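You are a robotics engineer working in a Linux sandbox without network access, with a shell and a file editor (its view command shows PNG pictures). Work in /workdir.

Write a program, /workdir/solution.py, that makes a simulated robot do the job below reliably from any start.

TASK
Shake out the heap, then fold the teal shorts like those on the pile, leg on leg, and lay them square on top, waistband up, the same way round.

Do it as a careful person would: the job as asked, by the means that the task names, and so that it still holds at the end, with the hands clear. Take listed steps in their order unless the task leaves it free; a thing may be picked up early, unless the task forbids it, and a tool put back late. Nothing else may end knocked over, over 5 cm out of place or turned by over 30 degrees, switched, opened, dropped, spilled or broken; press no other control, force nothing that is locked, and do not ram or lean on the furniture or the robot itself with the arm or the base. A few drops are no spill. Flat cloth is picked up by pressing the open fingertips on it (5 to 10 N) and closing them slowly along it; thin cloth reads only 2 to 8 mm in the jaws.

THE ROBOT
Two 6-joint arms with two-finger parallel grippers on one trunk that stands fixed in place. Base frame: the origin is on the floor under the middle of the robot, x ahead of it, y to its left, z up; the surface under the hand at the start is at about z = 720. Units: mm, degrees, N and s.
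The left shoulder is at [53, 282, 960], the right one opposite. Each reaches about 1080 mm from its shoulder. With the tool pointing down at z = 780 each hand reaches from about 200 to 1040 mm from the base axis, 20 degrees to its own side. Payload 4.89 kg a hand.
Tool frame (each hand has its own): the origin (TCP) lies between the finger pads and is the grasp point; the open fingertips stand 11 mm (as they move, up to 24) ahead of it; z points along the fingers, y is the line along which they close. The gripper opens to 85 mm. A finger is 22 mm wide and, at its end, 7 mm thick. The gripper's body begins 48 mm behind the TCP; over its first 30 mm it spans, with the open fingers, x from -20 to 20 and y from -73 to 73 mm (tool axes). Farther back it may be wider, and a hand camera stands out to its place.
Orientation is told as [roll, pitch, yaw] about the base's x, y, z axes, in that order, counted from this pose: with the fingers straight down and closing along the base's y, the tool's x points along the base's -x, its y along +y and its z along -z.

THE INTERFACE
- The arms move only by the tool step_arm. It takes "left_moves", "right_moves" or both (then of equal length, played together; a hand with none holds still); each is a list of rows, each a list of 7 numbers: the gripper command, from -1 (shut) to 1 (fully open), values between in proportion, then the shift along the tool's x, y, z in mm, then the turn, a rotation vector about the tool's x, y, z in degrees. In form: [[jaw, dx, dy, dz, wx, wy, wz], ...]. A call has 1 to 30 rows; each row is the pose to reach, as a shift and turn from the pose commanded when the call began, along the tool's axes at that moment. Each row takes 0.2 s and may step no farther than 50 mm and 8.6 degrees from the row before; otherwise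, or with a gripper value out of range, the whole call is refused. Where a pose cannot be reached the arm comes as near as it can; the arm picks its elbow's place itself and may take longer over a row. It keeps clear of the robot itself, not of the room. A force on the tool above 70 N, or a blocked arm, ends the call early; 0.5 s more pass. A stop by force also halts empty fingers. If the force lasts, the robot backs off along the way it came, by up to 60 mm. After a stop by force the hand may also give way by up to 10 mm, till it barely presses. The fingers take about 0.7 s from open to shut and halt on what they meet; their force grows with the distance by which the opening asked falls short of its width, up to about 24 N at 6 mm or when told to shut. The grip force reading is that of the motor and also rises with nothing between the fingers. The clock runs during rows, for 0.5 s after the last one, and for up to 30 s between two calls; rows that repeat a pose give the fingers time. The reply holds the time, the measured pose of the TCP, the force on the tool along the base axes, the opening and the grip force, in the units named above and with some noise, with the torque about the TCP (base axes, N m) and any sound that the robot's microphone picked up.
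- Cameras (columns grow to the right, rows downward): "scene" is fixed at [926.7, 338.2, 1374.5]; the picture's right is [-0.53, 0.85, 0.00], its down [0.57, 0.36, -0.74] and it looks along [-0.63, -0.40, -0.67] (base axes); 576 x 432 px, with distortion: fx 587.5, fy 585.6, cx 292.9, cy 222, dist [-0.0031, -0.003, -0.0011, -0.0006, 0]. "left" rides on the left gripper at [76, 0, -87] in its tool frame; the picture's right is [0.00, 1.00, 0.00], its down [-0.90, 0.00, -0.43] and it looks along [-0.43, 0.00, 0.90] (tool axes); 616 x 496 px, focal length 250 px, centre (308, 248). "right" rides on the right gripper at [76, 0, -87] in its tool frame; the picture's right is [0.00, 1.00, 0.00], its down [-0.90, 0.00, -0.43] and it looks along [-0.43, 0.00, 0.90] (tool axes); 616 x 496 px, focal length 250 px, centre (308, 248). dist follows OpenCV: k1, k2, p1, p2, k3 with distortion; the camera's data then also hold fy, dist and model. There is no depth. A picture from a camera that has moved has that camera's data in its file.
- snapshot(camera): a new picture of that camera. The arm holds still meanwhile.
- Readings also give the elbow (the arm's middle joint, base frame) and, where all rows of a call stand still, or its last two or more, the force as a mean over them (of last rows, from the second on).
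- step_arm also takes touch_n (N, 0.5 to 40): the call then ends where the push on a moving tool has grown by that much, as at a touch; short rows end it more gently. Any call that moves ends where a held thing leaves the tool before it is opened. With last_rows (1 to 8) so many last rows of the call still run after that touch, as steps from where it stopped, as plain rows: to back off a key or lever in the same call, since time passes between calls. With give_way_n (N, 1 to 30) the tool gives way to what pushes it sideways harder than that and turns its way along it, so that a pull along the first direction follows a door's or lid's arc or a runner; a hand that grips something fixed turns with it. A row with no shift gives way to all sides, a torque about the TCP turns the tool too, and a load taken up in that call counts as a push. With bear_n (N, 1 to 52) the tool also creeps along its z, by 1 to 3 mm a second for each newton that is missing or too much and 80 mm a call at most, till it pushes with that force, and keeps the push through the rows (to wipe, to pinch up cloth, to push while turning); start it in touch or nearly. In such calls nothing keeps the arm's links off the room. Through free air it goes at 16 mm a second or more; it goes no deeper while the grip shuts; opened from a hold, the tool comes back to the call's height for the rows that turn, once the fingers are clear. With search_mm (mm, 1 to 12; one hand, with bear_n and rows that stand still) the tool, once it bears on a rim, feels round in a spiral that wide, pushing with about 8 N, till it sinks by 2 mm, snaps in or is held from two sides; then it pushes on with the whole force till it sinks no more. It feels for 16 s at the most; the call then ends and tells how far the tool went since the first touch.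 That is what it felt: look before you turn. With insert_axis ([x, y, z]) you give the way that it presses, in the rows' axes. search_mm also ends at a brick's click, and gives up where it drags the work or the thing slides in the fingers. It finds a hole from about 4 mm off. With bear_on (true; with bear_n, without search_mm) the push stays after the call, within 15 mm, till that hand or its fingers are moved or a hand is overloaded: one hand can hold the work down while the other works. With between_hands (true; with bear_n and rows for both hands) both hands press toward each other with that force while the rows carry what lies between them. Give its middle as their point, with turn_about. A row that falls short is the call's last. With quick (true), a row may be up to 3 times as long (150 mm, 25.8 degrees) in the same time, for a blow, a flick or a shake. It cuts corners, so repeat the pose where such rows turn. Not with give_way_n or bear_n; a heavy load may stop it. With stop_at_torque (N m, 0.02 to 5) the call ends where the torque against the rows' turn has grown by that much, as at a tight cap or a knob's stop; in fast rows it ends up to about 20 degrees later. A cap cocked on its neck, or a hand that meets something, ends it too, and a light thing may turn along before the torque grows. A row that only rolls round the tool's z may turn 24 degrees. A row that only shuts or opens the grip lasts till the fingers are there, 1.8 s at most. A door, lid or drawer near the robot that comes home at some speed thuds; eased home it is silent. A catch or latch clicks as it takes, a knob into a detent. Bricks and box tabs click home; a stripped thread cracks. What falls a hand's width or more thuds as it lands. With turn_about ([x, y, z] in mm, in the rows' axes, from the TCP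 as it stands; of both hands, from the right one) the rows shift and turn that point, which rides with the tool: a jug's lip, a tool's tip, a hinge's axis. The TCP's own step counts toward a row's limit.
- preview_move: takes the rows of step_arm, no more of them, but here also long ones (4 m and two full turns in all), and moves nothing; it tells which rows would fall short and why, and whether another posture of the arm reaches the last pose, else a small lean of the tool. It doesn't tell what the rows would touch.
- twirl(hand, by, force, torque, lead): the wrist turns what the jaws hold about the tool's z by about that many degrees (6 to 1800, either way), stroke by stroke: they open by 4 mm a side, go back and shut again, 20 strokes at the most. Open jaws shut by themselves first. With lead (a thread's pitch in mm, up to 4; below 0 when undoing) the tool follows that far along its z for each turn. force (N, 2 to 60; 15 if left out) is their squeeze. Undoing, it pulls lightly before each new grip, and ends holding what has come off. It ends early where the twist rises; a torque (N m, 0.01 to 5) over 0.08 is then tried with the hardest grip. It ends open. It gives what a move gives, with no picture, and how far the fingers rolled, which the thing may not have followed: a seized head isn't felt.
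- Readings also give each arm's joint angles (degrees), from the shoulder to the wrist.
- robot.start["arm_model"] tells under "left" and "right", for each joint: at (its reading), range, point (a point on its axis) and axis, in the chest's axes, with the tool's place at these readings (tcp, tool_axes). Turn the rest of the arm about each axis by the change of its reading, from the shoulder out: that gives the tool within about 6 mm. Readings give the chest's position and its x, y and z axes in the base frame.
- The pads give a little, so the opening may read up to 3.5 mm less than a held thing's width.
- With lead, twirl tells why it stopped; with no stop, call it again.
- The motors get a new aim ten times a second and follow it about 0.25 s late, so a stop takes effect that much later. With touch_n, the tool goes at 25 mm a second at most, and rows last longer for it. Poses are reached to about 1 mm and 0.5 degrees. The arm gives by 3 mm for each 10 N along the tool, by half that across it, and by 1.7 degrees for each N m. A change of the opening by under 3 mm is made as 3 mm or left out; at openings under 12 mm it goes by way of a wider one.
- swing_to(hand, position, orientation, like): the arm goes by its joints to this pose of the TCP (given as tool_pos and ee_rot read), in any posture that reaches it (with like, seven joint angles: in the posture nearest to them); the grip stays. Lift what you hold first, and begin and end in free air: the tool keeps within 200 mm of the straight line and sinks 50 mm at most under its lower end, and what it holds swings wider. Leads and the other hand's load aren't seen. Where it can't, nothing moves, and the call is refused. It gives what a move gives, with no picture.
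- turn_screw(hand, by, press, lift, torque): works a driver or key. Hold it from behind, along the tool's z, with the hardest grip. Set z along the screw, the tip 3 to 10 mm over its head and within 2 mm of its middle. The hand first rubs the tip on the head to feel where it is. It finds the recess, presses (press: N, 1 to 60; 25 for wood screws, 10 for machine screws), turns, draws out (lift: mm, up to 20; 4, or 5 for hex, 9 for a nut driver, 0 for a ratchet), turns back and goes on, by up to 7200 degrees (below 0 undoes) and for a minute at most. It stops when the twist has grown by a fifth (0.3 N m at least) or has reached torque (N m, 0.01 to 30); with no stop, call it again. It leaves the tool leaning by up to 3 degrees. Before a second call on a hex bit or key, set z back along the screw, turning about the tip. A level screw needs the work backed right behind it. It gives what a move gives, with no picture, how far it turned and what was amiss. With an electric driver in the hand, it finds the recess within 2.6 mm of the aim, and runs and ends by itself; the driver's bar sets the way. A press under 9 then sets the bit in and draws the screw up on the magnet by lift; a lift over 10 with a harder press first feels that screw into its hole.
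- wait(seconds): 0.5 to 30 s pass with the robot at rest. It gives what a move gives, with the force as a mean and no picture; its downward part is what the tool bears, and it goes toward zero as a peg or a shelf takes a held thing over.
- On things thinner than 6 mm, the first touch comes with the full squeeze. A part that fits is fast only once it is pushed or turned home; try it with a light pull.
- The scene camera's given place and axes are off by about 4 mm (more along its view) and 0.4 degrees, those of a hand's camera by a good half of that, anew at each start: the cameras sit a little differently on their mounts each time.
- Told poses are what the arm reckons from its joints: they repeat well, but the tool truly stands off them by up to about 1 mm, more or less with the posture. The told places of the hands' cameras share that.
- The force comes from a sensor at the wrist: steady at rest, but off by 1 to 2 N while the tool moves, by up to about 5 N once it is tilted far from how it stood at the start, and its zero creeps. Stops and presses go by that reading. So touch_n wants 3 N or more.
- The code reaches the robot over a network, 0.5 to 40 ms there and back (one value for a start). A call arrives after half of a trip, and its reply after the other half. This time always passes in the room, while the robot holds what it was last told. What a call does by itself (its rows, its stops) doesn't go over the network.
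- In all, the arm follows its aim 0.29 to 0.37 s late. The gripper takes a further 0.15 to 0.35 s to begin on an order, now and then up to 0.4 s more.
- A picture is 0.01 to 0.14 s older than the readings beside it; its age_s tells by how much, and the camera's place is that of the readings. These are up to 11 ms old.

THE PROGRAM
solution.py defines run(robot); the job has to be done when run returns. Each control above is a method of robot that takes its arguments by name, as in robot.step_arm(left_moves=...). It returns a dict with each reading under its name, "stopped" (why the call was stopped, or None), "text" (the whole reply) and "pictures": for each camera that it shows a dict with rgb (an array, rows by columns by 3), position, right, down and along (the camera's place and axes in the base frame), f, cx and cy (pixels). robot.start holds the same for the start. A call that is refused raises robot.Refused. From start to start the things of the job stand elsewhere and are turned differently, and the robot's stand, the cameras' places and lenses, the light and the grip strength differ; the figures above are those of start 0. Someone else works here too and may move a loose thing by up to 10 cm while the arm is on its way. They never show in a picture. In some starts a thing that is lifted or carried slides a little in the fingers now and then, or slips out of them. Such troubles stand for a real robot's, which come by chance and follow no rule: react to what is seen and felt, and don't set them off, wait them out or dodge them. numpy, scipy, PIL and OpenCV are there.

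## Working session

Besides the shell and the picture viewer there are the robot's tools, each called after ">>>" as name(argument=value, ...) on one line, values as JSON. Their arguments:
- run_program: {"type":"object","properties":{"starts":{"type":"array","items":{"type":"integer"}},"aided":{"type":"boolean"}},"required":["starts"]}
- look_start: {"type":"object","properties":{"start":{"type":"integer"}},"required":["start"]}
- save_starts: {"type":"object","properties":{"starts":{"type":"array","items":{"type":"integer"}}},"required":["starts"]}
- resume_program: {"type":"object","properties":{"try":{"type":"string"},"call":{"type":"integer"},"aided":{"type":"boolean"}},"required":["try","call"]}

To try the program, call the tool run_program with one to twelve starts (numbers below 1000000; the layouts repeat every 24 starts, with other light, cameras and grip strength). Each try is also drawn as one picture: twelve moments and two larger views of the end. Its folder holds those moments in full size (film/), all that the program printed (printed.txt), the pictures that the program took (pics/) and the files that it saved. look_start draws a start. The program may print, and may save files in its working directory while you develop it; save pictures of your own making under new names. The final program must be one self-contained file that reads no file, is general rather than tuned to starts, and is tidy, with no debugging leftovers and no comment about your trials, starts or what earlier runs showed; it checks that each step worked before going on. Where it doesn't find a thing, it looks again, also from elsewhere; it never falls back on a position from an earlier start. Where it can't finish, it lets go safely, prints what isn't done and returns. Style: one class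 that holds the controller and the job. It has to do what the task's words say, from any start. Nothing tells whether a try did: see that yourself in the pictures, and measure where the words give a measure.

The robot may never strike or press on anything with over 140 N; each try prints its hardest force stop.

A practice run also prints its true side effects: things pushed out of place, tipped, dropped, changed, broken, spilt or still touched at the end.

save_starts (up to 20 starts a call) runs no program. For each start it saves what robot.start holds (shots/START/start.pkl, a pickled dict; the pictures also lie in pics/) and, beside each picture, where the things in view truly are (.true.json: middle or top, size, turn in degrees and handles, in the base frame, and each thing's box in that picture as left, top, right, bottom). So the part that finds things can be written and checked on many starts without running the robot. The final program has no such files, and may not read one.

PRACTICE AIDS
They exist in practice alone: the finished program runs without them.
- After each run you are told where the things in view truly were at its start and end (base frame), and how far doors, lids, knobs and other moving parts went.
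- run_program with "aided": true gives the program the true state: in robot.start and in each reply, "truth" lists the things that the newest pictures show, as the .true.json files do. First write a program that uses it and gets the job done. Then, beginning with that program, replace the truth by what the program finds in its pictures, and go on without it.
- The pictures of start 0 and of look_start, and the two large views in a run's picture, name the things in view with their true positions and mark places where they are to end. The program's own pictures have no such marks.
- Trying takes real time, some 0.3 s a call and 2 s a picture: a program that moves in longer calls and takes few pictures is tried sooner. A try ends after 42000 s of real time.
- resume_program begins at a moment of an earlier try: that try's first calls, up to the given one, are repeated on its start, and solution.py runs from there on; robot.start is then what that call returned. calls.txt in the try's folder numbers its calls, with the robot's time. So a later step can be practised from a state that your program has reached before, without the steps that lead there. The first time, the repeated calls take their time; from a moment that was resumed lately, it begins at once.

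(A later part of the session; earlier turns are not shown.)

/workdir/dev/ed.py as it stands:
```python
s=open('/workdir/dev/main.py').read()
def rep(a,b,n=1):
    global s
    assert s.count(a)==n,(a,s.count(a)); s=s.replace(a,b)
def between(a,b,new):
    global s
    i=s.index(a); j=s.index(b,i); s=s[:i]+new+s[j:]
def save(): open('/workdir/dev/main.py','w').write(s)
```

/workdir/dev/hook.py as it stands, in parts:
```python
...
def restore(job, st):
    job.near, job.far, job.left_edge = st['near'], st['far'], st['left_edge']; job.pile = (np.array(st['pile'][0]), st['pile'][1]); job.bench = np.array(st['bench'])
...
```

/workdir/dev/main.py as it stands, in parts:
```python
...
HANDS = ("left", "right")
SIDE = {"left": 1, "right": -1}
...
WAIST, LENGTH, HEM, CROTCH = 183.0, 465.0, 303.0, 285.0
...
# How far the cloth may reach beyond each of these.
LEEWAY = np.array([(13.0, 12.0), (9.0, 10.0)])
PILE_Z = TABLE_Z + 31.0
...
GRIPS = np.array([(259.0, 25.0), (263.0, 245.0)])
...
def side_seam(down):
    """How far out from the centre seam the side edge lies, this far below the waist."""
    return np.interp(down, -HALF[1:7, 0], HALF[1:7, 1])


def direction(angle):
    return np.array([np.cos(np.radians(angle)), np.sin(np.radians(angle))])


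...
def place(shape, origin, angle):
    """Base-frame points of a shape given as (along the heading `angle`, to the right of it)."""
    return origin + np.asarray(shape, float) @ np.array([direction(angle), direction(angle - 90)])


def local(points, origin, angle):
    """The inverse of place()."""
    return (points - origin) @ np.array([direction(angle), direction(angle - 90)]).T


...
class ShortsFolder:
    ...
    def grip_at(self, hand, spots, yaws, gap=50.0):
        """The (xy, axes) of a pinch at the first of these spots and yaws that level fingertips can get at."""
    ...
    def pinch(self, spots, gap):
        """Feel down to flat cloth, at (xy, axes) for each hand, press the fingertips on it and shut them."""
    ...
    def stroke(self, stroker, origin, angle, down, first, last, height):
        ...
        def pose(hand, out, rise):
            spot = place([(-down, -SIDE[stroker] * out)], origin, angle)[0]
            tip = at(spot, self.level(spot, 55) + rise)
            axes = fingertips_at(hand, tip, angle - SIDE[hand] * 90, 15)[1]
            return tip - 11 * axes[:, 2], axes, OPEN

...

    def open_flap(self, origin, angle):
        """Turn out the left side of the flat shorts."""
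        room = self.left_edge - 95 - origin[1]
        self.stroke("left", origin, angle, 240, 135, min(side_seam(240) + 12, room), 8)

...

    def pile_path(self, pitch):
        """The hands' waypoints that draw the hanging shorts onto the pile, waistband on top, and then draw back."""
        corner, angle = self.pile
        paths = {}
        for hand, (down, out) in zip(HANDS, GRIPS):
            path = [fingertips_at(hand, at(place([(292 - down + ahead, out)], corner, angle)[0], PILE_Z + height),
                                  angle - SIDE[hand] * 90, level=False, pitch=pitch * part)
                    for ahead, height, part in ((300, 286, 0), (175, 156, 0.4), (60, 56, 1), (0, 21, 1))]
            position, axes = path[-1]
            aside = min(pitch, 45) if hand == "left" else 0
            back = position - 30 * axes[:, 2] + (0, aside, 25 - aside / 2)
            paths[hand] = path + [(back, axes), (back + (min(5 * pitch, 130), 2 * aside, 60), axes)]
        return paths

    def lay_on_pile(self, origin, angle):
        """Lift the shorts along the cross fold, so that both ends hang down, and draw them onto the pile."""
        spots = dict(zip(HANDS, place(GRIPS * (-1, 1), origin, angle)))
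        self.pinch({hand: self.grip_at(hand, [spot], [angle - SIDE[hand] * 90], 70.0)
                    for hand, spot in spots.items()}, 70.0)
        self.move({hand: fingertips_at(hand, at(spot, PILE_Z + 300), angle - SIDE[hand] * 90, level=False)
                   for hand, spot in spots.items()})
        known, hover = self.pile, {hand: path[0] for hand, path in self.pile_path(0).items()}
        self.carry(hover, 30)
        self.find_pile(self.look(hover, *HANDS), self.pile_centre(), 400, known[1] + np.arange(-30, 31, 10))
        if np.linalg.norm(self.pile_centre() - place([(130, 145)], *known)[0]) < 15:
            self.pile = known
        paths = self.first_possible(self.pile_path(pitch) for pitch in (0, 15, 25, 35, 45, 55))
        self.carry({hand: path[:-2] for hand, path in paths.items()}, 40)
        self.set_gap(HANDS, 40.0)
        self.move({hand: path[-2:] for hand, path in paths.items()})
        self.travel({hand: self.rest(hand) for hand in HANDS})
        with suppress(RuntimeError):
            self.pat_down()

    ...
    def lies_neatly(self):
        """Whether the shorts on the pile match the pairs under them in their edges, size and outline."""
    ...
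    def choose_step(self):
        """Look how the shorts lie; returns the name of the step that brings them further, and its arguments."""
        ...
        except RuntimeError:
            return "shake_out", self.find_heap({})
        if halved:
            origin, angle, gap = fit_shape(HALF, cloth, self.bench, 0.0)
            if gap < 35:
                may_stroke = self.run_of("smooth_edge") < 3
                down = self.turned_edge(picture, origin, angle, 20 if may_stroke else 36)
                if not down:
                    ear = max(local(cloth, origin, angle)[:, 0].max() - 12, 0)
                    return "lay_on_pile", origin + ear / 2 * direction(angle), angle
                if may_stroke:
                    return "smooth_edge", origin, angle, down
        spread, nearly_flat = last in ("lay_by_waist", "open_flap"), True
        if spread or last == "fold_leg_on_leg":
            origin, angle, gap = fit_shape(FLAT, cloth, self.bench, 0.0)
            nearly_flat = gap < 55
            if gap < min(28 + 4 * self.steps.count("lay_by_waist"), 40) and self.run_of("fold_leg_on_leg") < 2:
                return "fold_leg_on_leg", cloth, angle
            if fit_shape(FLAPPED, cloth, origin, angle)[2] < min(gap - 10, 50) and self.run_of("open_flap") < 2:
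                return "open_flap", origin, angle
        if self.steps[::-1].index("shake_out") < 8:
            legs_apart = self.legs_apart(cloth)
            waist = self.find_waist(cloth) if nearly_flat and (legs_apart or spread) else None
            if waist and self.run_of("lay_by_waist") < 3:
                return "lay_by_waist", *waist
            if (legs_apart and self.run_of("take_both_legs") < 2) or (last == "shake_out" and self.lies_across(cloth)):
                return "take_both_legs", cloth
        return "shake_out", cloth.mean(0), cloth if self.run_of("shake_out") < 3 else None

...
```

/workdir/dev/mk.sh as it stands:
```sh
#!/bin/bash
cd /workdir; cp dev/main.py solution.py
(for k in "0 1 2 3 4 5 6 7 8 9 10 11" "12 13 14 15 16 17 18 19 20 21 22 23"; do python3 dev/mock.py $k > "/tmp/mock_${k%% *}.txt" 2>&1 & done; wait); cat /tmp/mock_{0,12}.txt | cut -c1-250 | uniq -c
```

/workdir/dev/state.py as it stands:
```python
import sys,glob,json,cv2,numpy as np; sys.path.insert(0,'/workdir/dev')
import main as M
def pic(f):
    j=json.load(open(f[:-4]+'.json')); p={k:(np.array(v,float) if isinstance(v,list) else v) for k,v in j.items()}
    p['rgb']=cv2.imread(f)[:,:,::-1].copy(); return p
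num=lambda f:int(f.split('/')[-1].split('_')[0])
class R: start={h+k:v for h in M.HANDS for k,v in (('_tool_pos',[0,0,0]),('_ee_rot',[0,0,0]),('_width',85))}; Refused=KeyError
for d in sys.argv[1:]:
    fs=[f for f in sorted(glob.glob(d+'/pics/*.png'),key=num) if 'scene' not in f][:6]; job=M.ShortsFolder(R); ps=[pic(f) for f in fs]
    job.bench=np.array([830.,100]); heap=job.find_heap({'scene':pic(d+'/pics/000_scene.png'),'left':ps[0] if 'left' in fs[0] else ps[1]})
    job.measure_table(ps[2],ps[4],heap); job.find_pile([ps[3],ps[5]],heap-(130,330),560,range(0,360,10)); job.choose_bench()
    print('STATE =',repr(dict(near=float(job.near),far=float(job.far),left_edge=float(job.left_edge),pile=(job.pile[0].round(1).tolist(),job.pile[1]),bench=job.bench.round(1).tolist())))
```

>>> run_program(starts=[236,237,239,240,241,242,243,245,252,254,258,259])

```text
start 236: the program ran to its end; ended at 1841 s after 1768 calls; force stops 0; side effects: none; picture: runs/070_start236/film.png
truly, at the start (base frame, mm): teal shorts middle [545.0, 104.0, 752.0], its own corners (two of the hem, then the upper outer ends) [[565.0, 150.0, 721.0], [454.0, 163.0, 721.0], [415.0, 54.0, 725.0], [546.0, 5.0, 723.0]], the middle of its top edge [463.0, 95.0, 721.0], 18% lying open; folded grey shorts middle [338.0, -301.0, 744.0], turned -96.0 degrees; folded blue shorts middle [326.0, -300.0, 728.0], turned -97.0 degrees
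truly, at the end (base frame, mm): teal shorts middle [326.0, -285.0, 762.0], its own corners (two of the hem, then the upper outer ends) [[373.0, -420.0, 754.0], [373.0, -479.0, 747.0], [472.0, -352.0, 763.0], [442.0, -334.0, 780.0]], the middle of its top edge [488.0, -173.0, 768.0], 31% lying open; folded grey shorts middle [338.0, -301.0, 744.0], turned -96.0 degrees; folded blue shorts middle [326.0, -300.0, 728.0], turned -97.0 degrees
Trying again: the shorts do not lie neatly on the pile
Trying again: the shorts do not lie neatly on the pile
Trying again: the shorts do not lie neatly on the pile
Trying again: the shorts do not lie neatly on the pile
Trying again: the shorts do not lie neatly on the pile
Trying again: the shorts do not lie neatly on the pile
Done: the shorts lie folded on the pile.

start 237: the program ran to its end; ended at 403 s after 373 calls; force stops 0; side effects: none; picture: runs/070_start237/film.png
truly, at the start (base frame, mm): teal shorts middle [644.0, 70.0, 752.0], its own corners (two of the hem, then the upper outer ends) [[642.0, 119.0, 721.0], [537.0, 83.0, 721.0], [549.0, -32.0, 725.0], [688.0, -20.0, 723.0]], the middle of its top edge [574.0, 26.0, 721.0], 18% lying open; folded grey shorts middle [470.0, -293.0, 744.0], turned -75.0 degrees; folded blue shorts middle [459.0, -289.0, 728.0], turned -76.0 degrees
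truly, at the end (base frame, mm): teal shorts middle [458.0, -284.0, 761.0], its own corners (two of the hem, then the upper outer ends) [[552.0, -403.0, 755.0], [574.0, -433.0, 752.0], [614.0, -304.0, 757.0], [595.0, -304.0, 775.0]], the middle of its top edge [573.0, -133.0, 766.0], 30% lying open; folded grey shorts middle [470.0, -293.0, 744.0], turned -75.0 degrees; folded blue shorts middle [459.0, -289.0, 728.0], turned -76.0 degrees
Done: the shorts lie folded on the pile.

start 239: the program ran to its end; ended at 1392 s after 1193 calls; force stops 0; side effects: none; picture: runs/070_start239/film.png
truly, at the start (base frame, mm): teal shorts middle [508.0, 74.0, 752.0], its own corners (two of the hem, then the upper outer ends) [[505.0, 123.0, 721.0], [400.0, 85.0, 721.0], [414.0, -30.0, 725.0], [553.0, -15.0, 723.0]], the middle of its top edge [439.0, 29.0, 721.0], 18% lying open; folded grey shorts middle [366.0, -304.0, 744.0], turned -93.0 degrees; folded blue shorts middle [355.0, -307.0, 728.0], turned -94.0 degrees
truly, at the end (base frame, mm): teal shorts middle [350.0, -285.0, 762.0], its own corners (two of the hem, then the upper outer ends) [[385.0, -426.0, 753.0], [410.0, -463.0, 753.0], [494.0, -344.0, 765.0], [468.0, -324.0, 786.0]], the middle of its top edge [506.0, -170.0, 771.0], 31% lying open; folded grey shorts middle [366.0, -304.0, 744.0], turned -93.0 degrees; folded blue shorts middle [355.0, -307.0, 728.0], turned -94.0 degrees
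Trying again: the shorts do not lie neatly on the pile
Done: the shorts lie folded on the pile.

start 240: the program ran to its end; ended at 286 s after 270 calls; force stops 0; side effects: none; picture: runs/070_start240/film.png
truly, at the start (base frame, mm): teal shorts middle [591.0, 151.0, 752.0], its own corners (two of the hem, then the upper outer ends) [[582.0, 199.0, 721.0], [483.0, 148.0, 721.0], [512.0, 36.0, 725.0], [648.0, 69.0, 723.0]], the middle of its top edge [529.0, 97.0, 721.0], 18% lying open; folded grey shorts middle [417.0, -249.0, 744.0], turned -74.0 degrees; folded blue shorts middle [404.0, -245.0, 728.0], turned -75.0 degrees
truly, at the end (base frame, mm): teal shorts middle [402.0, -238.0, 763.0], its own corners (two of the hem, then the upper outer ends) [[456.0, -307.0, 754.0], [515.0, -398.0, 757.0], [566.0, -219.0, 739.0], [535.0, -244.0, 772.0]], the middle of its top edge [510.0, -81.0, 771.0], 32% lying open; folded grey shorts middle [417.0, -249.0, 744.0], turned -74.0 degrees; folded blue shorts middle [404.0, -245.0, 728.0], turned -75.0 degrees
Done: the shorts lie folded on the pile.

start 241: the program ran to its end; ended at 372 s after 326 calls; force stops 0; side effects: none; picture: runs/070_start241/film.png
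truly, at the start (base frame, mm): teal shorts middle [766.0, -14.0, 752.0], its own corners (two of the hem, then the upper outer ends) [[776.0, 34.0, 721.0], [665.0, 25.0, 721.0], [648.0, -89.0, 725.0], [786.0, -112.0, 723.0]], the middle of its top edge [687.0, -39.0, 721.0], 18% lying open; folded grey shorts middle [599.0, -413.0, 744.0], turned -98.0 degrees; folded blue shorts middle [588.0, -410.0, 728.0], turned -99.0 degrees
truly, at the end (base frame, mm): teal shorts middle [593.0, -389.0, 762.0], its own corners (two of the hem, then the upper outer ends) [[627.0, -551.0, 758.0], [641.0, -560.0, 760.0], [740.0, -444.0, 752.0], [729.0, -445.0, 774.0]], the middle of its top edge [754.0, -275.0, 768.0], 31% lying open; folded grey shorts middle [599.0, -413.0, 744.0], turned -98.0 degrees; folded blue shorts middle [588.0, -410.0, 728.0], turned -99.0 degrees
Done: the shorts lie folded on the pile.

start 242: the program ran to its end; ended at 327 s after 292 calls; force stops 0; side effects: none; picture: runs/070_start242/film.png
truly, at the start (base frame, mm): teal shorts middle [632.0, 51.0, 752.0], its own corners (two of the hem, then the upper outer ends) [[652.0, 97.0, 721.0], [541.0, 110.0, 721.0], [502.0, 1.0, 725.0], [633.0, -48.0, 723.0]], the middle of its top edge [550.0, 42.0, 721.0], 18% lying open; folded grey shorts middle [473.0, -381.0, 744.0], turned -81.0 degrees; folded blue shorts middle [464.0, -381.0, 728.0], turned -82.0 degrees
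truly, at the end (base frame, mm): teal shorts middle [459.0, -364.0, 761.0], its own corners (two of the hem, then the upper outer ends) [[573.0, -522.0, 748.0], [538.0, -501.0, 754.0], [605.0, -375.0, 778.0], [617.0, -383.0, 762.0]], the middle of its top edge [584.0, -218.0, 761.0], 31% lying open; folded grey shorts middle [473.0, -381.0, 744.0], turned -81.0 degrees; folded blue shorts middle [464.0, -381.0, 728.0], turned -82.0 degrees
Done: the shorts lie folded on the pile.

start 243: the program ran to its end; ended at 304 s after 283 calls; force stops 0; side effects: none; picture: runs/070_start243/film.png
truly, at the start (base frame, mm): teal shorts middle [543.0, 215.0, 752.0], its own corners (two of the hem, then the upper outer ends) [[573.0, 254.0, 721.0], [469.0, 294.0, 721.0], [405.0, 197.0, 725.0], [520.0, 118.0, 723.0]], the middle of its top edge [462.0, 226.0, 721.0], 18% lying open; folded grey shorts middle [409.0, -184.0, 744.0], turned -85.0 degrees; folded blue shorts middle [400.0, -186.0, 728.0], turned -86.0 degrees
truly, at the end (base frame, mm): teal shorts middle [399.0, -174.0, 762.0], its own corners (two of the hem, then the upper outer ends) [[482.0, -301.0, 753.0], [468.0, -356.0, 750.0], [554.0, -217.0, 752.0], [534.0, -224.0, 782.0]], the middle of its top edge [543.0, -49.0, 766.0], 31% lying open; folded grey shorts middle [409.0, -184.0, 744.0], turned -85.0 degrees; folded blue shorts middle [400.0, -186.0, 728.0], turned -86.0 degrees
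Done: the shorts lie folded on the pile.

start 245: the program ran to its end; ended at 216 s after 209 calls; force stops 0; side effects: none; picture: runs/070_start245/film.png
truly, at the start (base frame, mm): teal shorts middle [551.0, -5.0, 752.0], its own corners (two of the hem, then the upper outer ends) [[552.0, 45.0, 721.0], [445.0, 17.0, 721.0], [448.0, -99.0, 725.0], [588.0, -97.0, 723.0]], the middle of its top edge [478.0, -43.0, 721.0], 18% lying open; folded grey shorts middle [339.0, -402.0, 744.0], turned -93.0 degrees; folded blue shorts middle [327.0, -405.0, 728.0], turned -94.0 degrees
truly, at the end (base frame, mm): teal shorts middle [322.0, -387.0, 762.0], its own corners (two of the hem, then the upper outer ends) [[359.0, -543.0, 754.0], [369.0, -570.0, 755.0], [471.0, -451.0, 758.0], [464.0, -433.0, 775.0]], the middle of its top edge [481.0, -263.0, 759.0], 31% lying open; folded grey shorts middle [339.0, -402.0, 744.0], turned -93.0 degrees; folded blue shorts middle [327.0, -405.0, 728.0], turned -94.0 degrees
Done: the shorts lie folded on the pile.

start 252: the program ran to its end; ended at 215 s after 208 calls; force stops 0; side effects: none; picture: runs/070_start252/film.png
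truly, at the start (base frame, mm): teal shorts middle [595.0, -290.0, 752.0], its own corners (two of the hem, then the upper outer ends) [[603.0, -242.0, 721.0], [493.0, -254.0, 721.0], [480.0, -369.0, 725.0], [619.0, -387.0, 723.0]], the middle of its top edge [517.0, -318.0, 721.0], 18% lying open; folded grey shorts middle [463.0, -694.0, 744.0], turned -75.0 degrees; folded blue shorts middle [452.0, -691.0, 728.0], turned -77.0 degrees
truly, at the end (base frame, mm): teal shorts middle [439.0, -677.0, 762.0], its own corners (two of the hem, then the upper outer ends) [[577.0, -787.0, 758.0], [555.0, -820.0, 756.0], [578.0, -681.0, 786.0], [592.0, -683.0, 760.0]], the middle of its top edge [549.0, -521.0, 762.0], 31% lying open; folded grey shorts middle [463.0, -694.0, 744.0], turned -75.0 degrees; folded blue shorts middle [452.0, -691.0, 728.0], turned -77.0 degrees
Done: the shorts lie folded on the pile.

start 254: the program ran to its end; ended at 404 s after 345 calls; force stops 0; side effects: none; picture: runs/070_start254/film.png
truly, at the start (base frame, mm): teal shorts middle [665.0, 143.0, 752.0], its own corners (two of the hem, then the upper outer ends) [[682.0, 190.0, 721.0], [570.0, 195.0, 721.0], [539.0, 84.0, 725.0], [673.0, 43.0, 723.0]], the middle of its top edge [584.0, 128.0, 721.0], 18% lying open; folded grey shorts middle [447.0, -318.0, 744.0], turned -86.0 degrees; folded blue shorts middle [437.0, -321.0, 728.0], turned -87.0 degrees
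truly, at the end (base frame, mm): teal shorts middle [437.0, -305.0, 762.0], its own corners (two of the hem, then the upper outer ends) [[506.0, -442.0, 753.0], [506.0, -461.0, 760.0], [592.0, -350.0, 759.0], [561.0, -342.0, 777.0]], the middle of its top edge [579.0, -171.0, 768.0], 32% lying open; folded grey shorts middle [447.0, -318.0, 744.0], turned -86.0 degrees; folded blue shorts middle [437.0, -321.0, 728.0], turned -87.0 degrees
Done: the shorts lie folded on the pile.

start 258: the program ran to its end; ended at 493 s after 429 calls; force stops 0; side effects: none; picture: runs/070_start258/film.png
truly, at the start (base frame, mm): teal shorts middle [680.0, 356.0, 752.0], its own corners (two of the hem, then the upper outer ends) [[692.0, 404.0, 721.0], [581.0, 400.0, 721.0], [559.0, 287.0, 725.0], [696.0, 257.0, 723.0]], the middle of its top edge [600.0, 334.0, 721.0], 18% lying open; folded grey shorts middle [554.0, -70.0, 744.0], turned -92.0 degrees; folded blue shorts middle [543.0, -74.0, 728.0], turned -93.0 degrees
truly, at the end (base frame, mm): teal shorts middle [544.0, -47.0, 762.0], its own corners (two of the hem, then the upper outer ends) [[614.0, -220.0, 744.0], [600.0, -190.0, 754.0], [671.0, -88.0, 784.0], [696.0, -69.0, 757.0]], the middle of its top edge [685.0, 76.0, 772.0], 31% lying open; folded grey shorts middle [554.0, -70.0, 744.0], turned -92.0 degrees; folded blue shorts middle [543.0, -74.0, 728.0], turned -93.0 degrees
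Trying again: the fingers did not catch the cloth
Done: the shorts lie folded on the pile.

start 259: the program ran to its end; ended at 457 s after 442 calls; force stops 0; side effects: none; picture: runs/070_start259/film.png
truly, at the start (base frame, mm): teal shorts middle [577.0, 116.0, 752.0], its own corners (two of the hem, then the upper outer ends) [[568.0, 164.0, 721.0], [469.0, 113.0, 721.0], [498.0, 1.0, 725.0], [634.0, 33.0, 723.0]], the middle of its top edge [514.0, 62.0, 721.0], 18% lying open; folded grey shorts middle [335.0, -306.0, 744.0], turned -83.0 degrees; folded blue shorts middle [326.0, -306.0, 728.0], turned -84.0 degrees
truly, at the end (base frame, mm): teal shorts middle [324.0, -295.0, 762.0], its own corners (two of the hem, then the upper outer ends) [[423.0, -460.0, 748.0], [370.0, -437.0, 753.0], [465.0, -301.0, 781.0], [481.0, -319.0, 768.0]], the middle of its top edge [465.0, -154.0, 766.0], 32% lying open; folded grey shorts middle [335.0, -306.0, 744.0], turned -83.0 degrees; folded blue shorts middle [326.0, -306.0, 728.0], turned -84.0 degrees
Trying again: the shorts do not lie neatly on the pile
Done: the shorts lie folded on the pile.
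```

```bash
cd /workdir; python3 dev/chk.py 4 070_start236:338,-301,-96 070_start237:470,-293,-75 070_start239:366,-304,-93 070_start240:417,-249,-74 070_start241:599,-413,-98 070_start242:473,-381,-81 070_start243:409,-184,-85 070_start245:339,-402,-93 070_start252:463,-694,-75 070_start254:447,-318,-86 070_start258:554,-70,-92 070_start259:335,-306,-83; rm -rf keep/*; cp -r runs/070_start* keep/; python3 dev/wid.py runs/070*
cat > dev/tru.py <<'EOF'
import sys,numpy as np; sys.path.insert(0,'/workdir/dev')
import main as M
for l in sys.stdin:
    n,g,P=eval(l); Q=M.local(np.array(P,float),np.array(g[:2],float),g[2]+90)
    print(n,'waist %+.0f hem %+.0f left %+.0f'%(Q[:,0].max()-139,Q[:,1].max()-158.5,-Q[:,1].min()-158.5))
EOF
python3 dev/tru.py <<'EOF'
236,(338,-301,-96),[(373,-420),(373,-479),(472,-352),(442,-334),(488,-173)]
237,(470,-293,-75),[(552,-403),(574,-433),(614,-304),(595,-304),(573,-133)]
239,(366,-304,-93),[(385,-426),(410,-463),(494,-344),(468,-324),(506,-170)]
240,(417,-249,-74),[(456,-307),(515,-398),(566,-219),(535,-244),(510,-81)]
241,(599,-413,-98),[(627,-551),(641,-560),(740,-444),(729,-445),(754,-275)]
242,(473,-381,-81),[(573,-522),(538,-501),(605,-375),(617,-383),(584,-218)]
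243,(409,-184,-85),[(482,-301),(468,-356),(554,-217),(534,-224),(543,-49)]
245,(339,-402,-93),[(359,-543),(369,-570),(471,-451),(464,-433),(481,-263)]
252,(463,-694,-75),[(577,-787),(555,-820),(578,-681),(592,-683),(549,-521)]
254,(447,-318,-86),[(506,-442),(506,-461),(592,-350),(561,-342),(579,-171)]
258,(554,-70,-92),[(614,-220),(600,-190),(671,-88),(696,-69),(685,76)]
259,(335,-306,-83),[(423,-460),(370,-437),(465,-301),(481,-319),(465,-154)]
EOF
```

```text
070_start236 edges vs true box: fold -1 left -8 waist -3 hem +8  size -4 x -0
070_start237 edges vs true box: fold -2 left -13 waist -4 hem +3  size -6 x -11
070_start239 edges vs true box: fold +10 left -7 waist -11 hem -1  size -1 x -8
070_start240 edges vs true box: fold -6 left -13 waist +1 hem +8  size -5 x -5
070_start241 edges vs true box: fold -5 left +3 waist -3 hem -11  size -8 x -8
070_start242 edges vs true box: fold -5 left -4 waist +0 hem -14  size -4 x -19
070_start243 edges vs true box: fold +3 left -5 waist +5 hem +9  size +8 x +4
070_start245 edges vs true box: fold +4 left -4 waist -8 hem +9  size -4 x +5
070_start252 edges vs true box: fold +5 left -0 waist -11 hem -18  size -6 x -18
070_start254 edges vs true box: fold +1 left -5 waist +0 hem +5  size +1 x -1
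070_start258 edges vs true box: fold +0 left +2 waist -2 hem -9  size -2 x -7
070_start259 edges vs true box: fold -1 left -7 waist +6 hem +3  size +5 x -4
070_start236 half: fold [ 6. -6. -5.] hem out 318 W 325 top 9 bottom -467 | low [-4.  4.] high [-4. 12.] size [0. 8.] gap 12 notch -3
070_start236 half: fold [ 1. -0. -1.] hem out 322 W 324 top 7 bottom -470 | low [-7.  8.] high [-7. 20.] size [ 0. 13.] gap 19 notch -4
070_start236 half: fold [ 1. -5.  1.] hem out 316 W 321 top 12 bottom -467 | low [-4.  7.] high [-6. 17.] size [-2. 11.] gap 20 notch -3
070_start236 half: fold [5. 0. 3.] hem out 320 W 321 top 9 bottom -468 | low [-7. 10.] high [ 3. 12.] size [9. 2.] gap 10 notch -7
070_start236 half: fold [ 2. -6. -3.] hem out 318 W 324 top 13 bottom -470 | low [-9. 12.] high [ 3. 21.] size [12.  9.] gap 16 notch -15
070_start236 half: fold [ 3. -4. -4.] hem out 314 W 319 top 9 bottom -469 | low [-1.  5.] high [ 6. 15.] size [7. 9.] gap 15 notch -4
070_start236 half: fold [-0.  2. -2.] hem out 313 W 315 top 4 bottom -467 | low [-2.  8.] high [-4. 10.] size [-3.  2.] gap 14 notch 5
070_start237 half: fold [4. 7. 6.] hem out 316 W 312 top 10 bottom -468 | low [ 3. 10.] high [-3.  2.] size [-6. -8.] gap 13 notch 12
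070_start239 half: fold [2. 2. 8.] hem out 304 W 302 top 15 bottom -473 | low [-20.   7.] high [-10. -14.] size [ 10. -20.] gap 15 notch -2
070_start239 half: fold [ 6.  1. -4.] hem out 315 W 319 top 6 bottom -466 | low [-8.  6.] high [-8. -0.] size [-1. -6.] gap 15 notch 1
070_start240 half: fold [4. 2. 2.] hem out 317 W 316 top 7 bottom -476 | low [4. 9.] high [3. 9.] size [-1. -0.] gap 18 notch -4
070_start241 half: fold [ 1. -3.  2.] hem out 312 W 315 top 8 bottom -473 | low [ 3. -5.] high [-3. -7.] size [-6. -2.] gap 12 notch 14
070_start242 half: fold [-1.  1.  3.] hem out 314 W 315 top 16 bottom -469 | low [2. 4.] high [ 2. -9.] size [  0. -13.] gap 13 notch 19
070_start243 half: fold [ 2.  0. -0.] hem out 317 W 318 top 2 bottom -465 | low [-2.  4.] high [1. 7.] size [3. 3.] gap 8 notch 2
070_start245 half: fold [ 5. -2. -2.] hem out 314 W 316 top 6 bottom -465 | low [-5.  2.] high [-9.  9.] size [-4.  7.] gap 15 notch -7
070_start252 half: fold [0. 2. 9.] hem out 301 W 301 top 24 bottom -471 | low [-7. -3.] high [ -8. -15.] size [ -2. -12.] gap 26 notch 29
070_start254 half: fold [3. 0. 1.] hem out 323 W 323 top 12 bottom -473 | low [-1.  2.] high [1. 5.] size [1. 2.] gap 16 notch 11
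070_start258 half: fold [5. 4. 8.] hem out 304 W 301 top 6 bottom -467 | low [ 2. -1.] high [ 3. -4.] size [ 1. -3.] gap 15 notch 24
070_start259 half: fold [ 6. -2. -2.] hem out 324 W 327 top 12 bottom -471 | low [-4.  7.] high [-0. 11.] size [4. 4.] gap 12 notch -4
070_start259 half: fold [ 8. -1. -2.] hem out 314 W 316 top 6 bottom -468 | low [-3.  5.] high [5. 5.] size [ 8. -0.] gap 13 notch 7
236 waist -0 hem +15 left -16
237 waist +2 hem +4 left -31
239 waist -6 hem -2 left -17
240 waist +12 hem +12 left -23
241 waist +5 hem -19 left -0
242 waist +3 hem -4 left -15
243 waist +6 hem +18 left -36
245 waist -4 hem +8 left -12
252 waist -11 hem -13 left -14
254 waist +3 hem -12 left -21
258 waist +3 hem -11 left -8
259 waist +9 hem +5 left -23
```

View /workdir/pics/m.png

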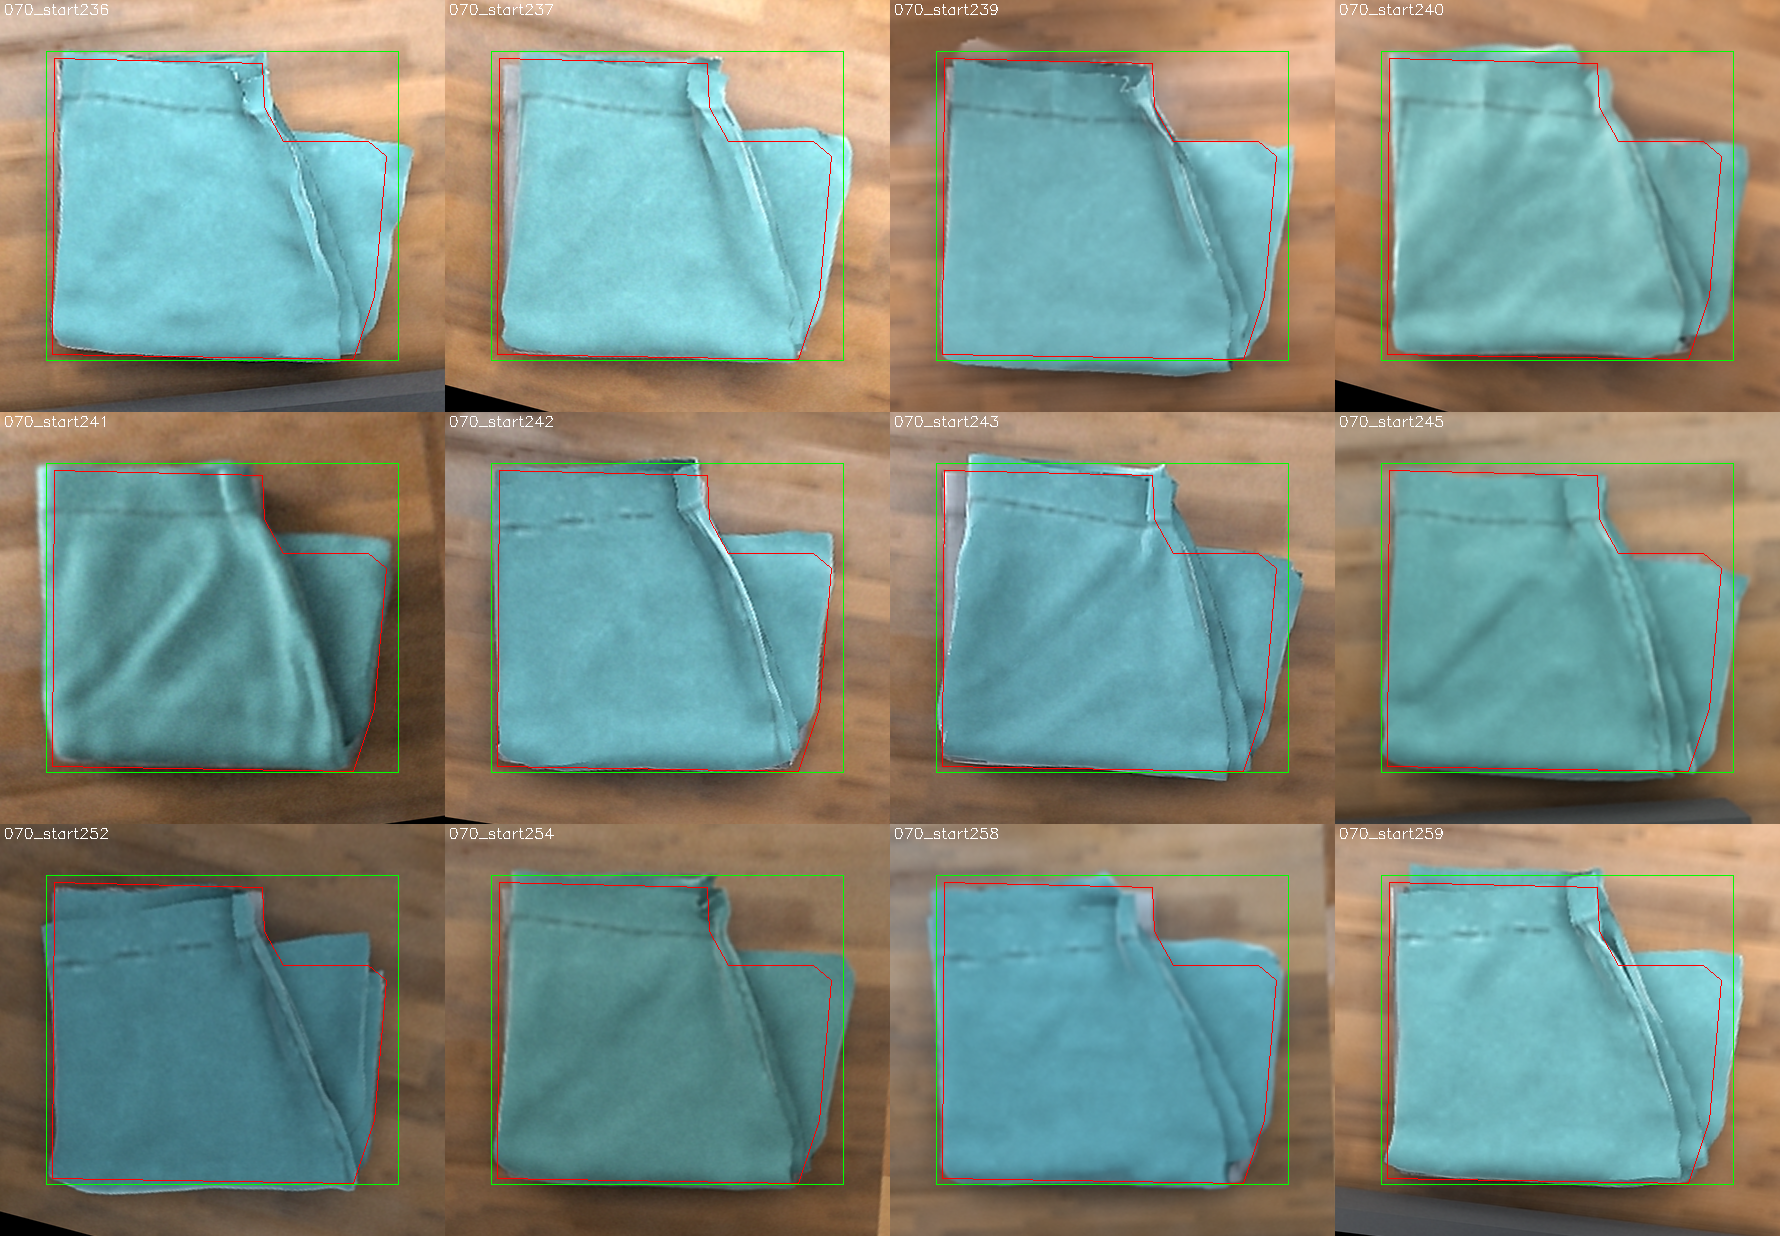

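```bash
cd /workdir; python3 dev/st.py 10 runs/070_start239 runs/070_start258 runs/070_start259 runs/070_start254 runs/070_start252
```

```text
(no output)
```

View /workdir/pics/m.png

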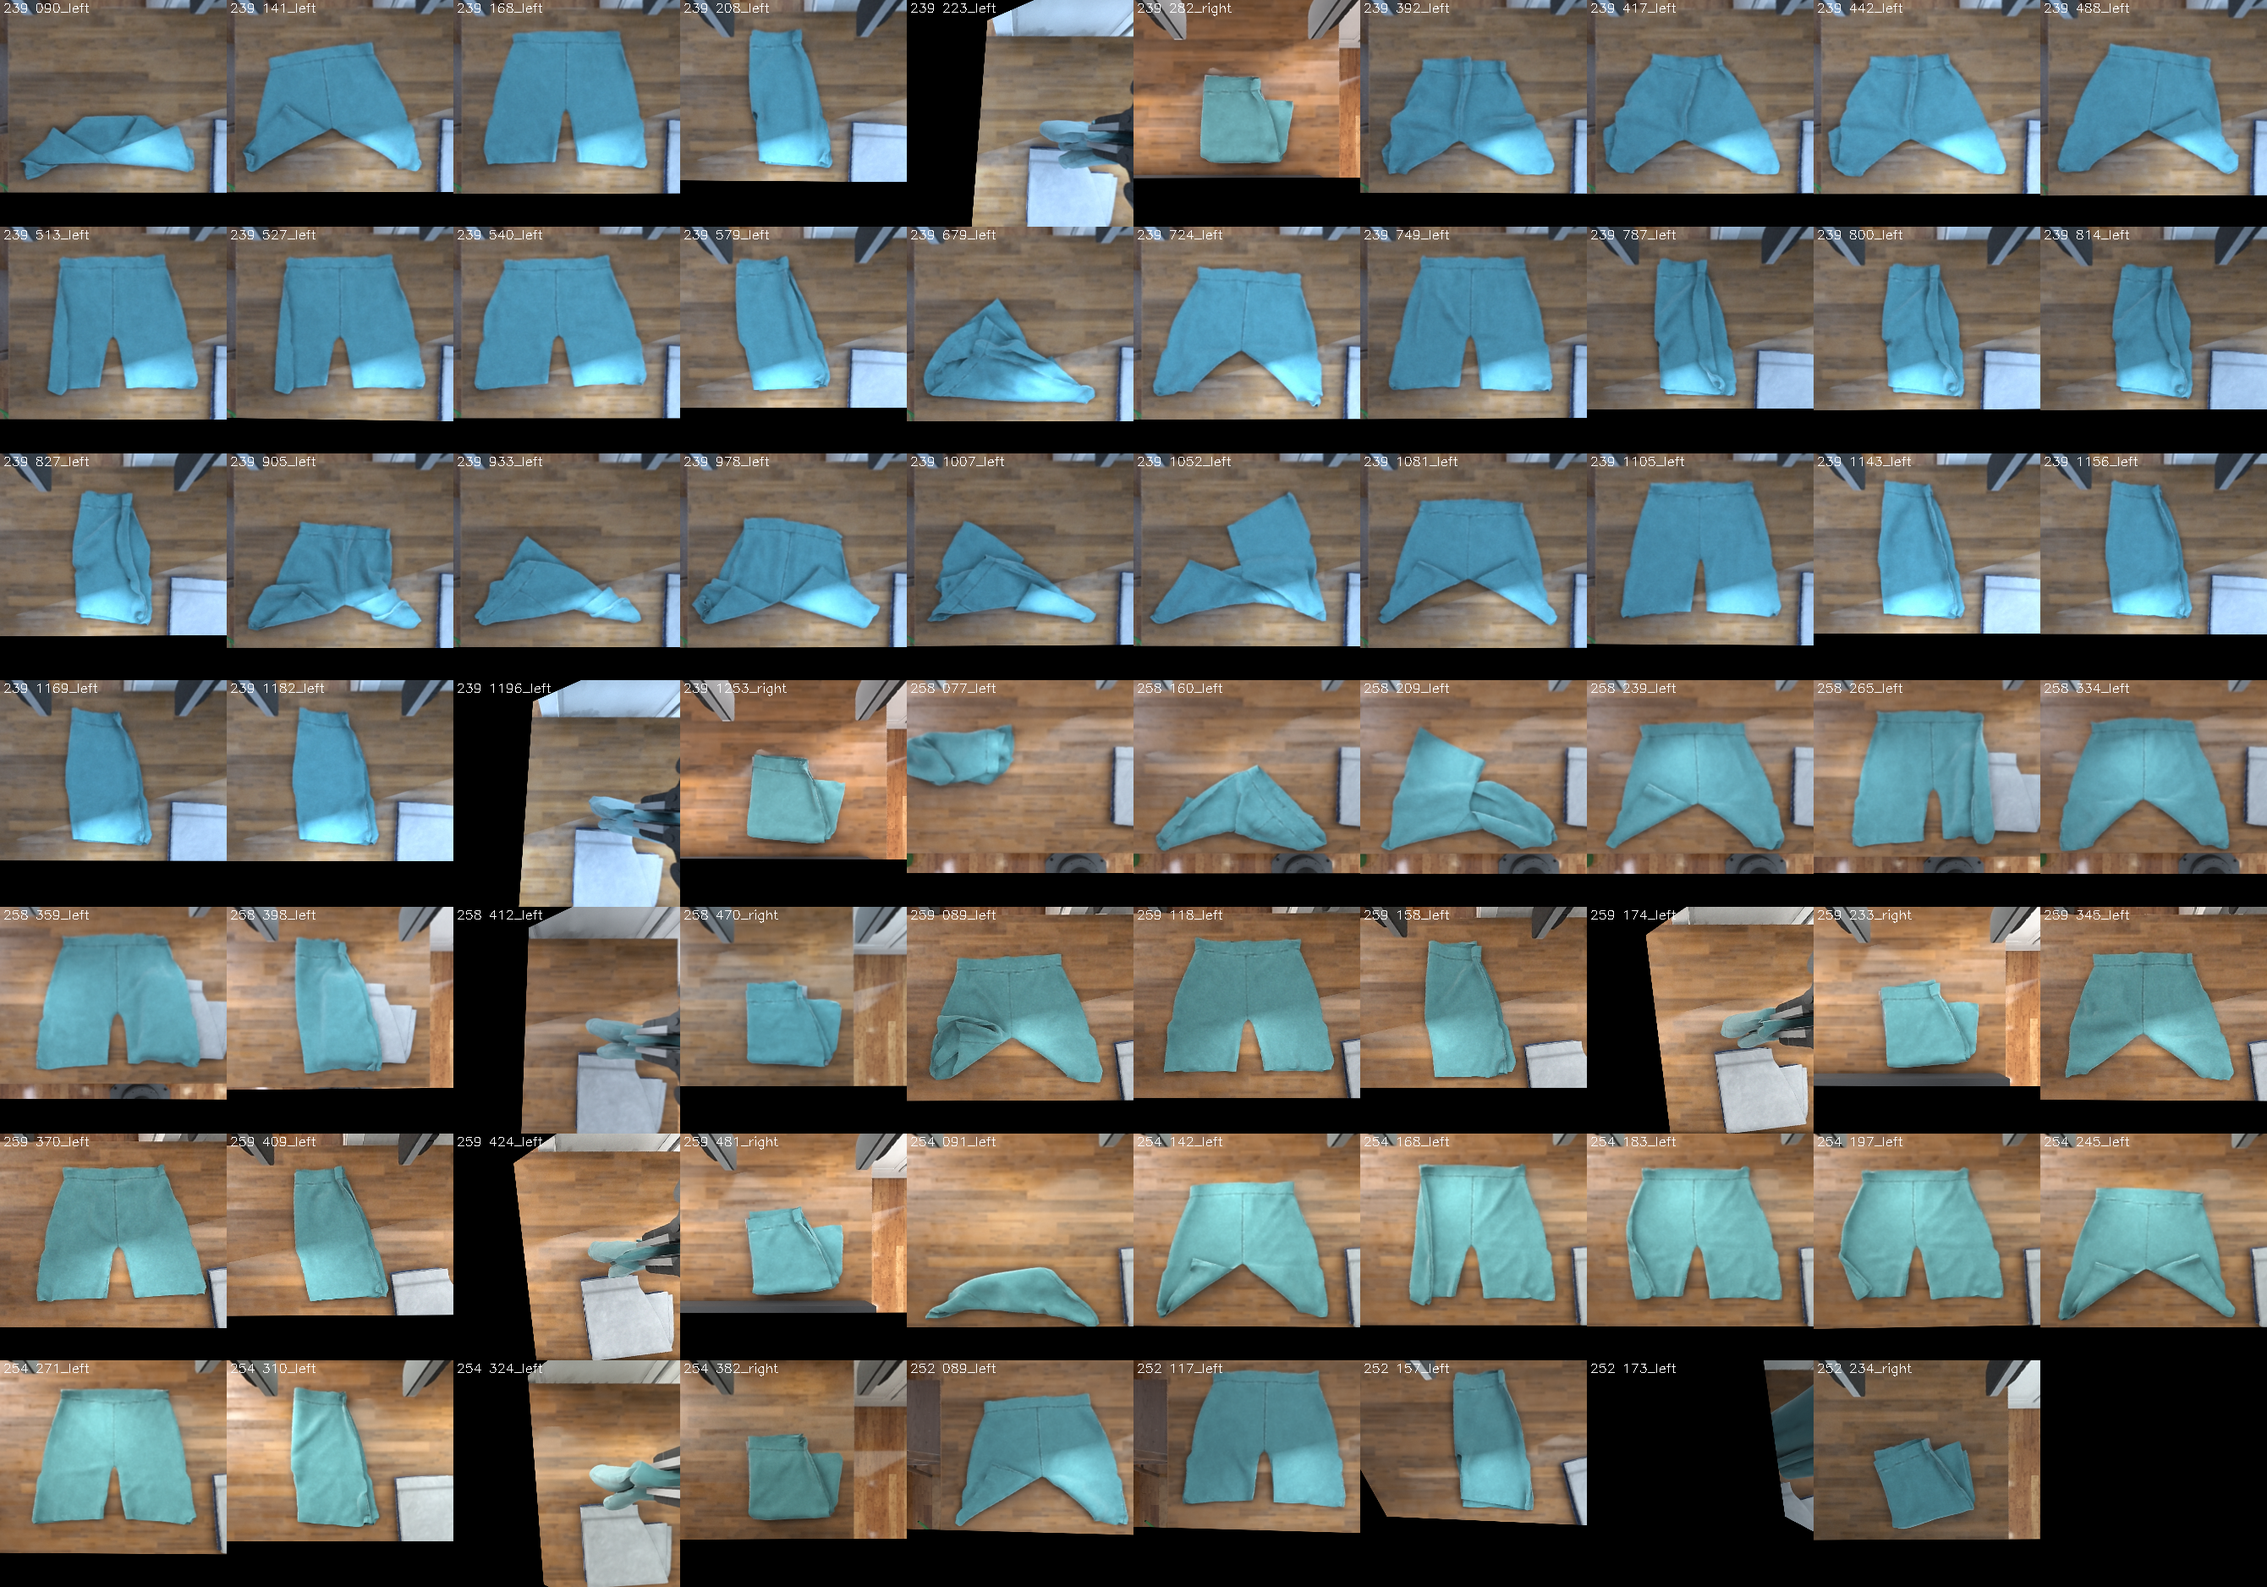

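```bash
cd /workdir; cat > /tmp/e.py <<'EOF'
exec(open('/workdir/dev/ed.py').read())
rep("LEEWAY = np.array([(13.0, 12.0), (9.0, 10.0)])","LEEWAY = np.array([(12.0, 13.0), (8.0, 7.0)])")
rep('''    def open_flap(self, origin, angle):
''','''    def open_flap(self, origin, angle, down):
''')
rep("angle, 240, 135, min(side_seam(240) + 12, room), 8)","angle, down, 135, min(side_seam(down) + 12, room), 8)")
rep('''                return "open_flap", origin, angle
''','''                return "open_flap", origin, angle, 340 if last == "open_flap" else 240
''')
rep('''            spot = place([(-down, -SIDE[stroker] * out)], origin, angle)[0]
''','''            below = down if hand == stroker else min(down, CROTCH - 45)
            spot = place([(-below, -SIDE[stroker] * out)], origin, angle)[0]
''')
rep('''                    ear = max(local(cloth, origin, angle)[:, 0].max() - 12, 0)
                    return "lay_on_pile", origin + ear / 2 * direction(angle), angle
''','''                    return "lay_on_pile", cloth, origin, angle
''')
rep('''    def pile_path(self, pitch):
''','''    def pile_path(self, leftward, pitch):
''')
rep('''        for hand, (down, out) in zip(HANDS, GRIPS):
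''','''        for hand, (down, out) in zip(HANDS, GRIPS - (0, leftward)):
''')
between('''    def lay_on_pile(self''','''        self.pinch({hand: self.grip_at(hand, [spot], [angle''','''    def lay_on_pile(self, cloth, origin, angle):
        """Lift the shorts along the cross fold, so that both ends hang down, and draw them onto the pile.

        The fold makes up for a corner that stands out from the waist; extra width is shared between both sides.
        """
        up, out = local(cloth, origin, angle).T
        higher, leftward = max(up.max() - 12, 0) / 2, np.clip(0.7 * (np.ptp(out) - 308), 0, 12)
        spots = dict(zip(HANDS, place(GRIPS * (-1, 1) + (higher, 0), origin, angle)))
''')
rep("self.pile_path(0).items()","self.pile_path(leftward, 0).items()")
rep("self.pile_path(pitch) for pitch","self.pile_path(leftward, pitch) for pitch")
save()
EOF
python3 /tmp/e.py; dev/mk.sh | cut -c1-50 | grep -v "Done:"; awk 'length>120' dev/main.py; python3 dev/state.py runs/070_start254 > dev/state254.txt; cat dev/state254.txt; ls runs/070_start254/pics/*.png | xargs -n1 basename | tr '\n' ' '; grep snapshot runs/070_start254/calls.txt | cat -n | tr '\n' ';'
```

```text
      2 Trying again: the arms can't reach the lef
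      1 0 done 212 115 [875.  47.] ('low', 'right'
      1 1 done 164 87 [850. 110.] ('low', 'right',
      1 2 done 164 87 [850. 145.] ('low', 'right',
      1 3 done 160 87 [875.  91.] ('low', 'right',
      1 4 done 160 84 [820.  78.] ('low', 'right',
      1 5 done 159 84 [816. 110.] ('low', 'right',
      1 6 done 163 87 [850. 175.] ('low', 'right',
      1 7 done 158 84 [850.  79.] ('low', 'right',
      1 8 done 158 84 [820. 102.] ('low', 'right',
      1 9 done 162 87 [850. 106.] ('low', 'right',
      1 10 done 163 87 [840. 249.] ('low', 'right'
      1 11 done 162 87 [850. 150.] ('low', 'right'
      1 12 done 164 87 [ 850. -114.] ('low', 'righ
      1 13 done 162 87 [850.  60.] ('low', 'right'
      1 14 done 163 87 [850. 197.] ('low', 'right'
      1 15 done 162 87 [850. 114.] ('low', 'right'
      1 16 done 164 87 [850. 151.] ('low', 'right'
      1 17 done 163 87 [850. 138.] ('low', 'right'
      1 18 done 160 87 [850. 196.] ('low', 'right'
      1 19 done 163 87 [808. 200.] ('low', 'right'
      1 20 done 163 87 [812. 200.] ('low', 'right'
      1 21 done 162 87 [850. 216.] ('low', 'right'
      1 22 done 163 87 [914. 143.] ('low', 'right'
      1 23 done 163 87 [840. 200.] ('low', 'right'
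STATE = {'near': 213.0, 'far': 1015.0, 'left_edge': 670.2010968921389, 'pile': ([299.5, -180.2], 4.0), 'bench': [850.0, 194.3]}
000_left.png 000_right.png 000_scene.png 004_left.png 005_right.png 010_left.png 011_right.png 015_left.png 034_right.png 058_right.png 091_left.png 092_right.png 111_right.png 142_left.png 143_right.png 168_left.png 169_right.png 183_left.png 184_right.png 197_left.png 198_right.png 216_right.png 245_left.png 246_right.png 271_left.png 272_right.png 310_left.png 311_right.png 324_left.png 325_right.png 382_right.png      1	4 3.4 s snapshot;     2	5 3.5 s snapshot;     3	9 5.4 s snapshot;     4	10 5.5 s snapshot;     5	14 9.0 s snapshot;     6	29 35.4 s snapshot;     7	49 68.7 s snapshot;     8	76 101.9 s snapshot;     9	77 102.0 s snapshot;    10	93 129.4 s snapshot;    11	120 163.1 s snapshot;    12	121 163.1 s snapshot;    13	144 191.4 s snapshot;    14	145 191.5 s snapshot;    15	157 206.9 s snapshot;    16	158 206.9 s snapshot;    17	170 224.1 s snapshot;    18	171 224.1 s snapshot;    19	187 251.1 s snapshot;    20	214 282.0 s snapshot;    21	215 282.0 s snapshot;    22	238 314.4 s snapshot;    23	239 314.5 s snapshot;    24	275 344.7 s snapshot;    25	276 344.7 s snapshot;    26	289 361.2 s snapshot;    27	290 361.2 s snapshot;    28	345 404.0 s snapshot;
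```

```bash
cd /workdir; cat > dev/x13.py <<'EOF'
def dev_job(job):
    restore(job, STATE); job.steps = ['shake_out', 'shake_out', 'lay_by_waist', 'open_flap']
    for _ in range(7):
        name, *args = job.choose_step(); print(name)
        if name in ('shake_out', 'take_both_legs'): return
        job.steps.append(name); getattr(job, name)(*args)
        if name == 'lay_on_pile': return print('neat', job.lies_neatly())
EOF
cat dev/main.py dev/hook.py dev/state254.txt dev/x13.py > solution.py
```

```text
(no output)
```

>>> resume_program(try="070_start254", call=158)

```text
start 254: the program ran to its end; ended at 330 s after 137 calls; force stops 0; side effects: none; picture: runs/071_start254/film.png
truly, at the start (base frame, mm): teal shorts middle [665.0, 143.0, 752.0], its own corners (two of the hem, then the upper outer ends) [[682.0, 190.0, 721.0], [570.0, 195.0, 721.0], [539.0, 84.0, 725.0], [673.0, 43.0, 723.0]], the middle of its top edge [584.0, 128.0, 721.0], 18% lying open; folded grey shorts middle [447.0, -318.0, 744.0], turned -86.0 degrees; folded blue shorts middle [437.0, -321.0, 728.0], turned -87.0 degrees
truly, at the end (base frame, mm): teal shorts middle [433.0, -299.0, 762.0], its own corners (two of the hem, then the upper outer ends) [[525.0, -464.0, 751.0], [507.0, -436.0, 760.0], [571.0, -334.0, 777.0], [584.0, -338.0, 763.0]], the middle of its top edge [571.0, -174.0, 765.0], 30% lying open; folded grey shorts middle [447.0, -318.0, 744.0], turned -86.0 degrees; folded blue shorts middle [437.0, -321.0, 728.0], turned -87.0 degrees
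open_flap
fold_leg_on_leg
smooth_edge
lay_on_pile
neat True
```

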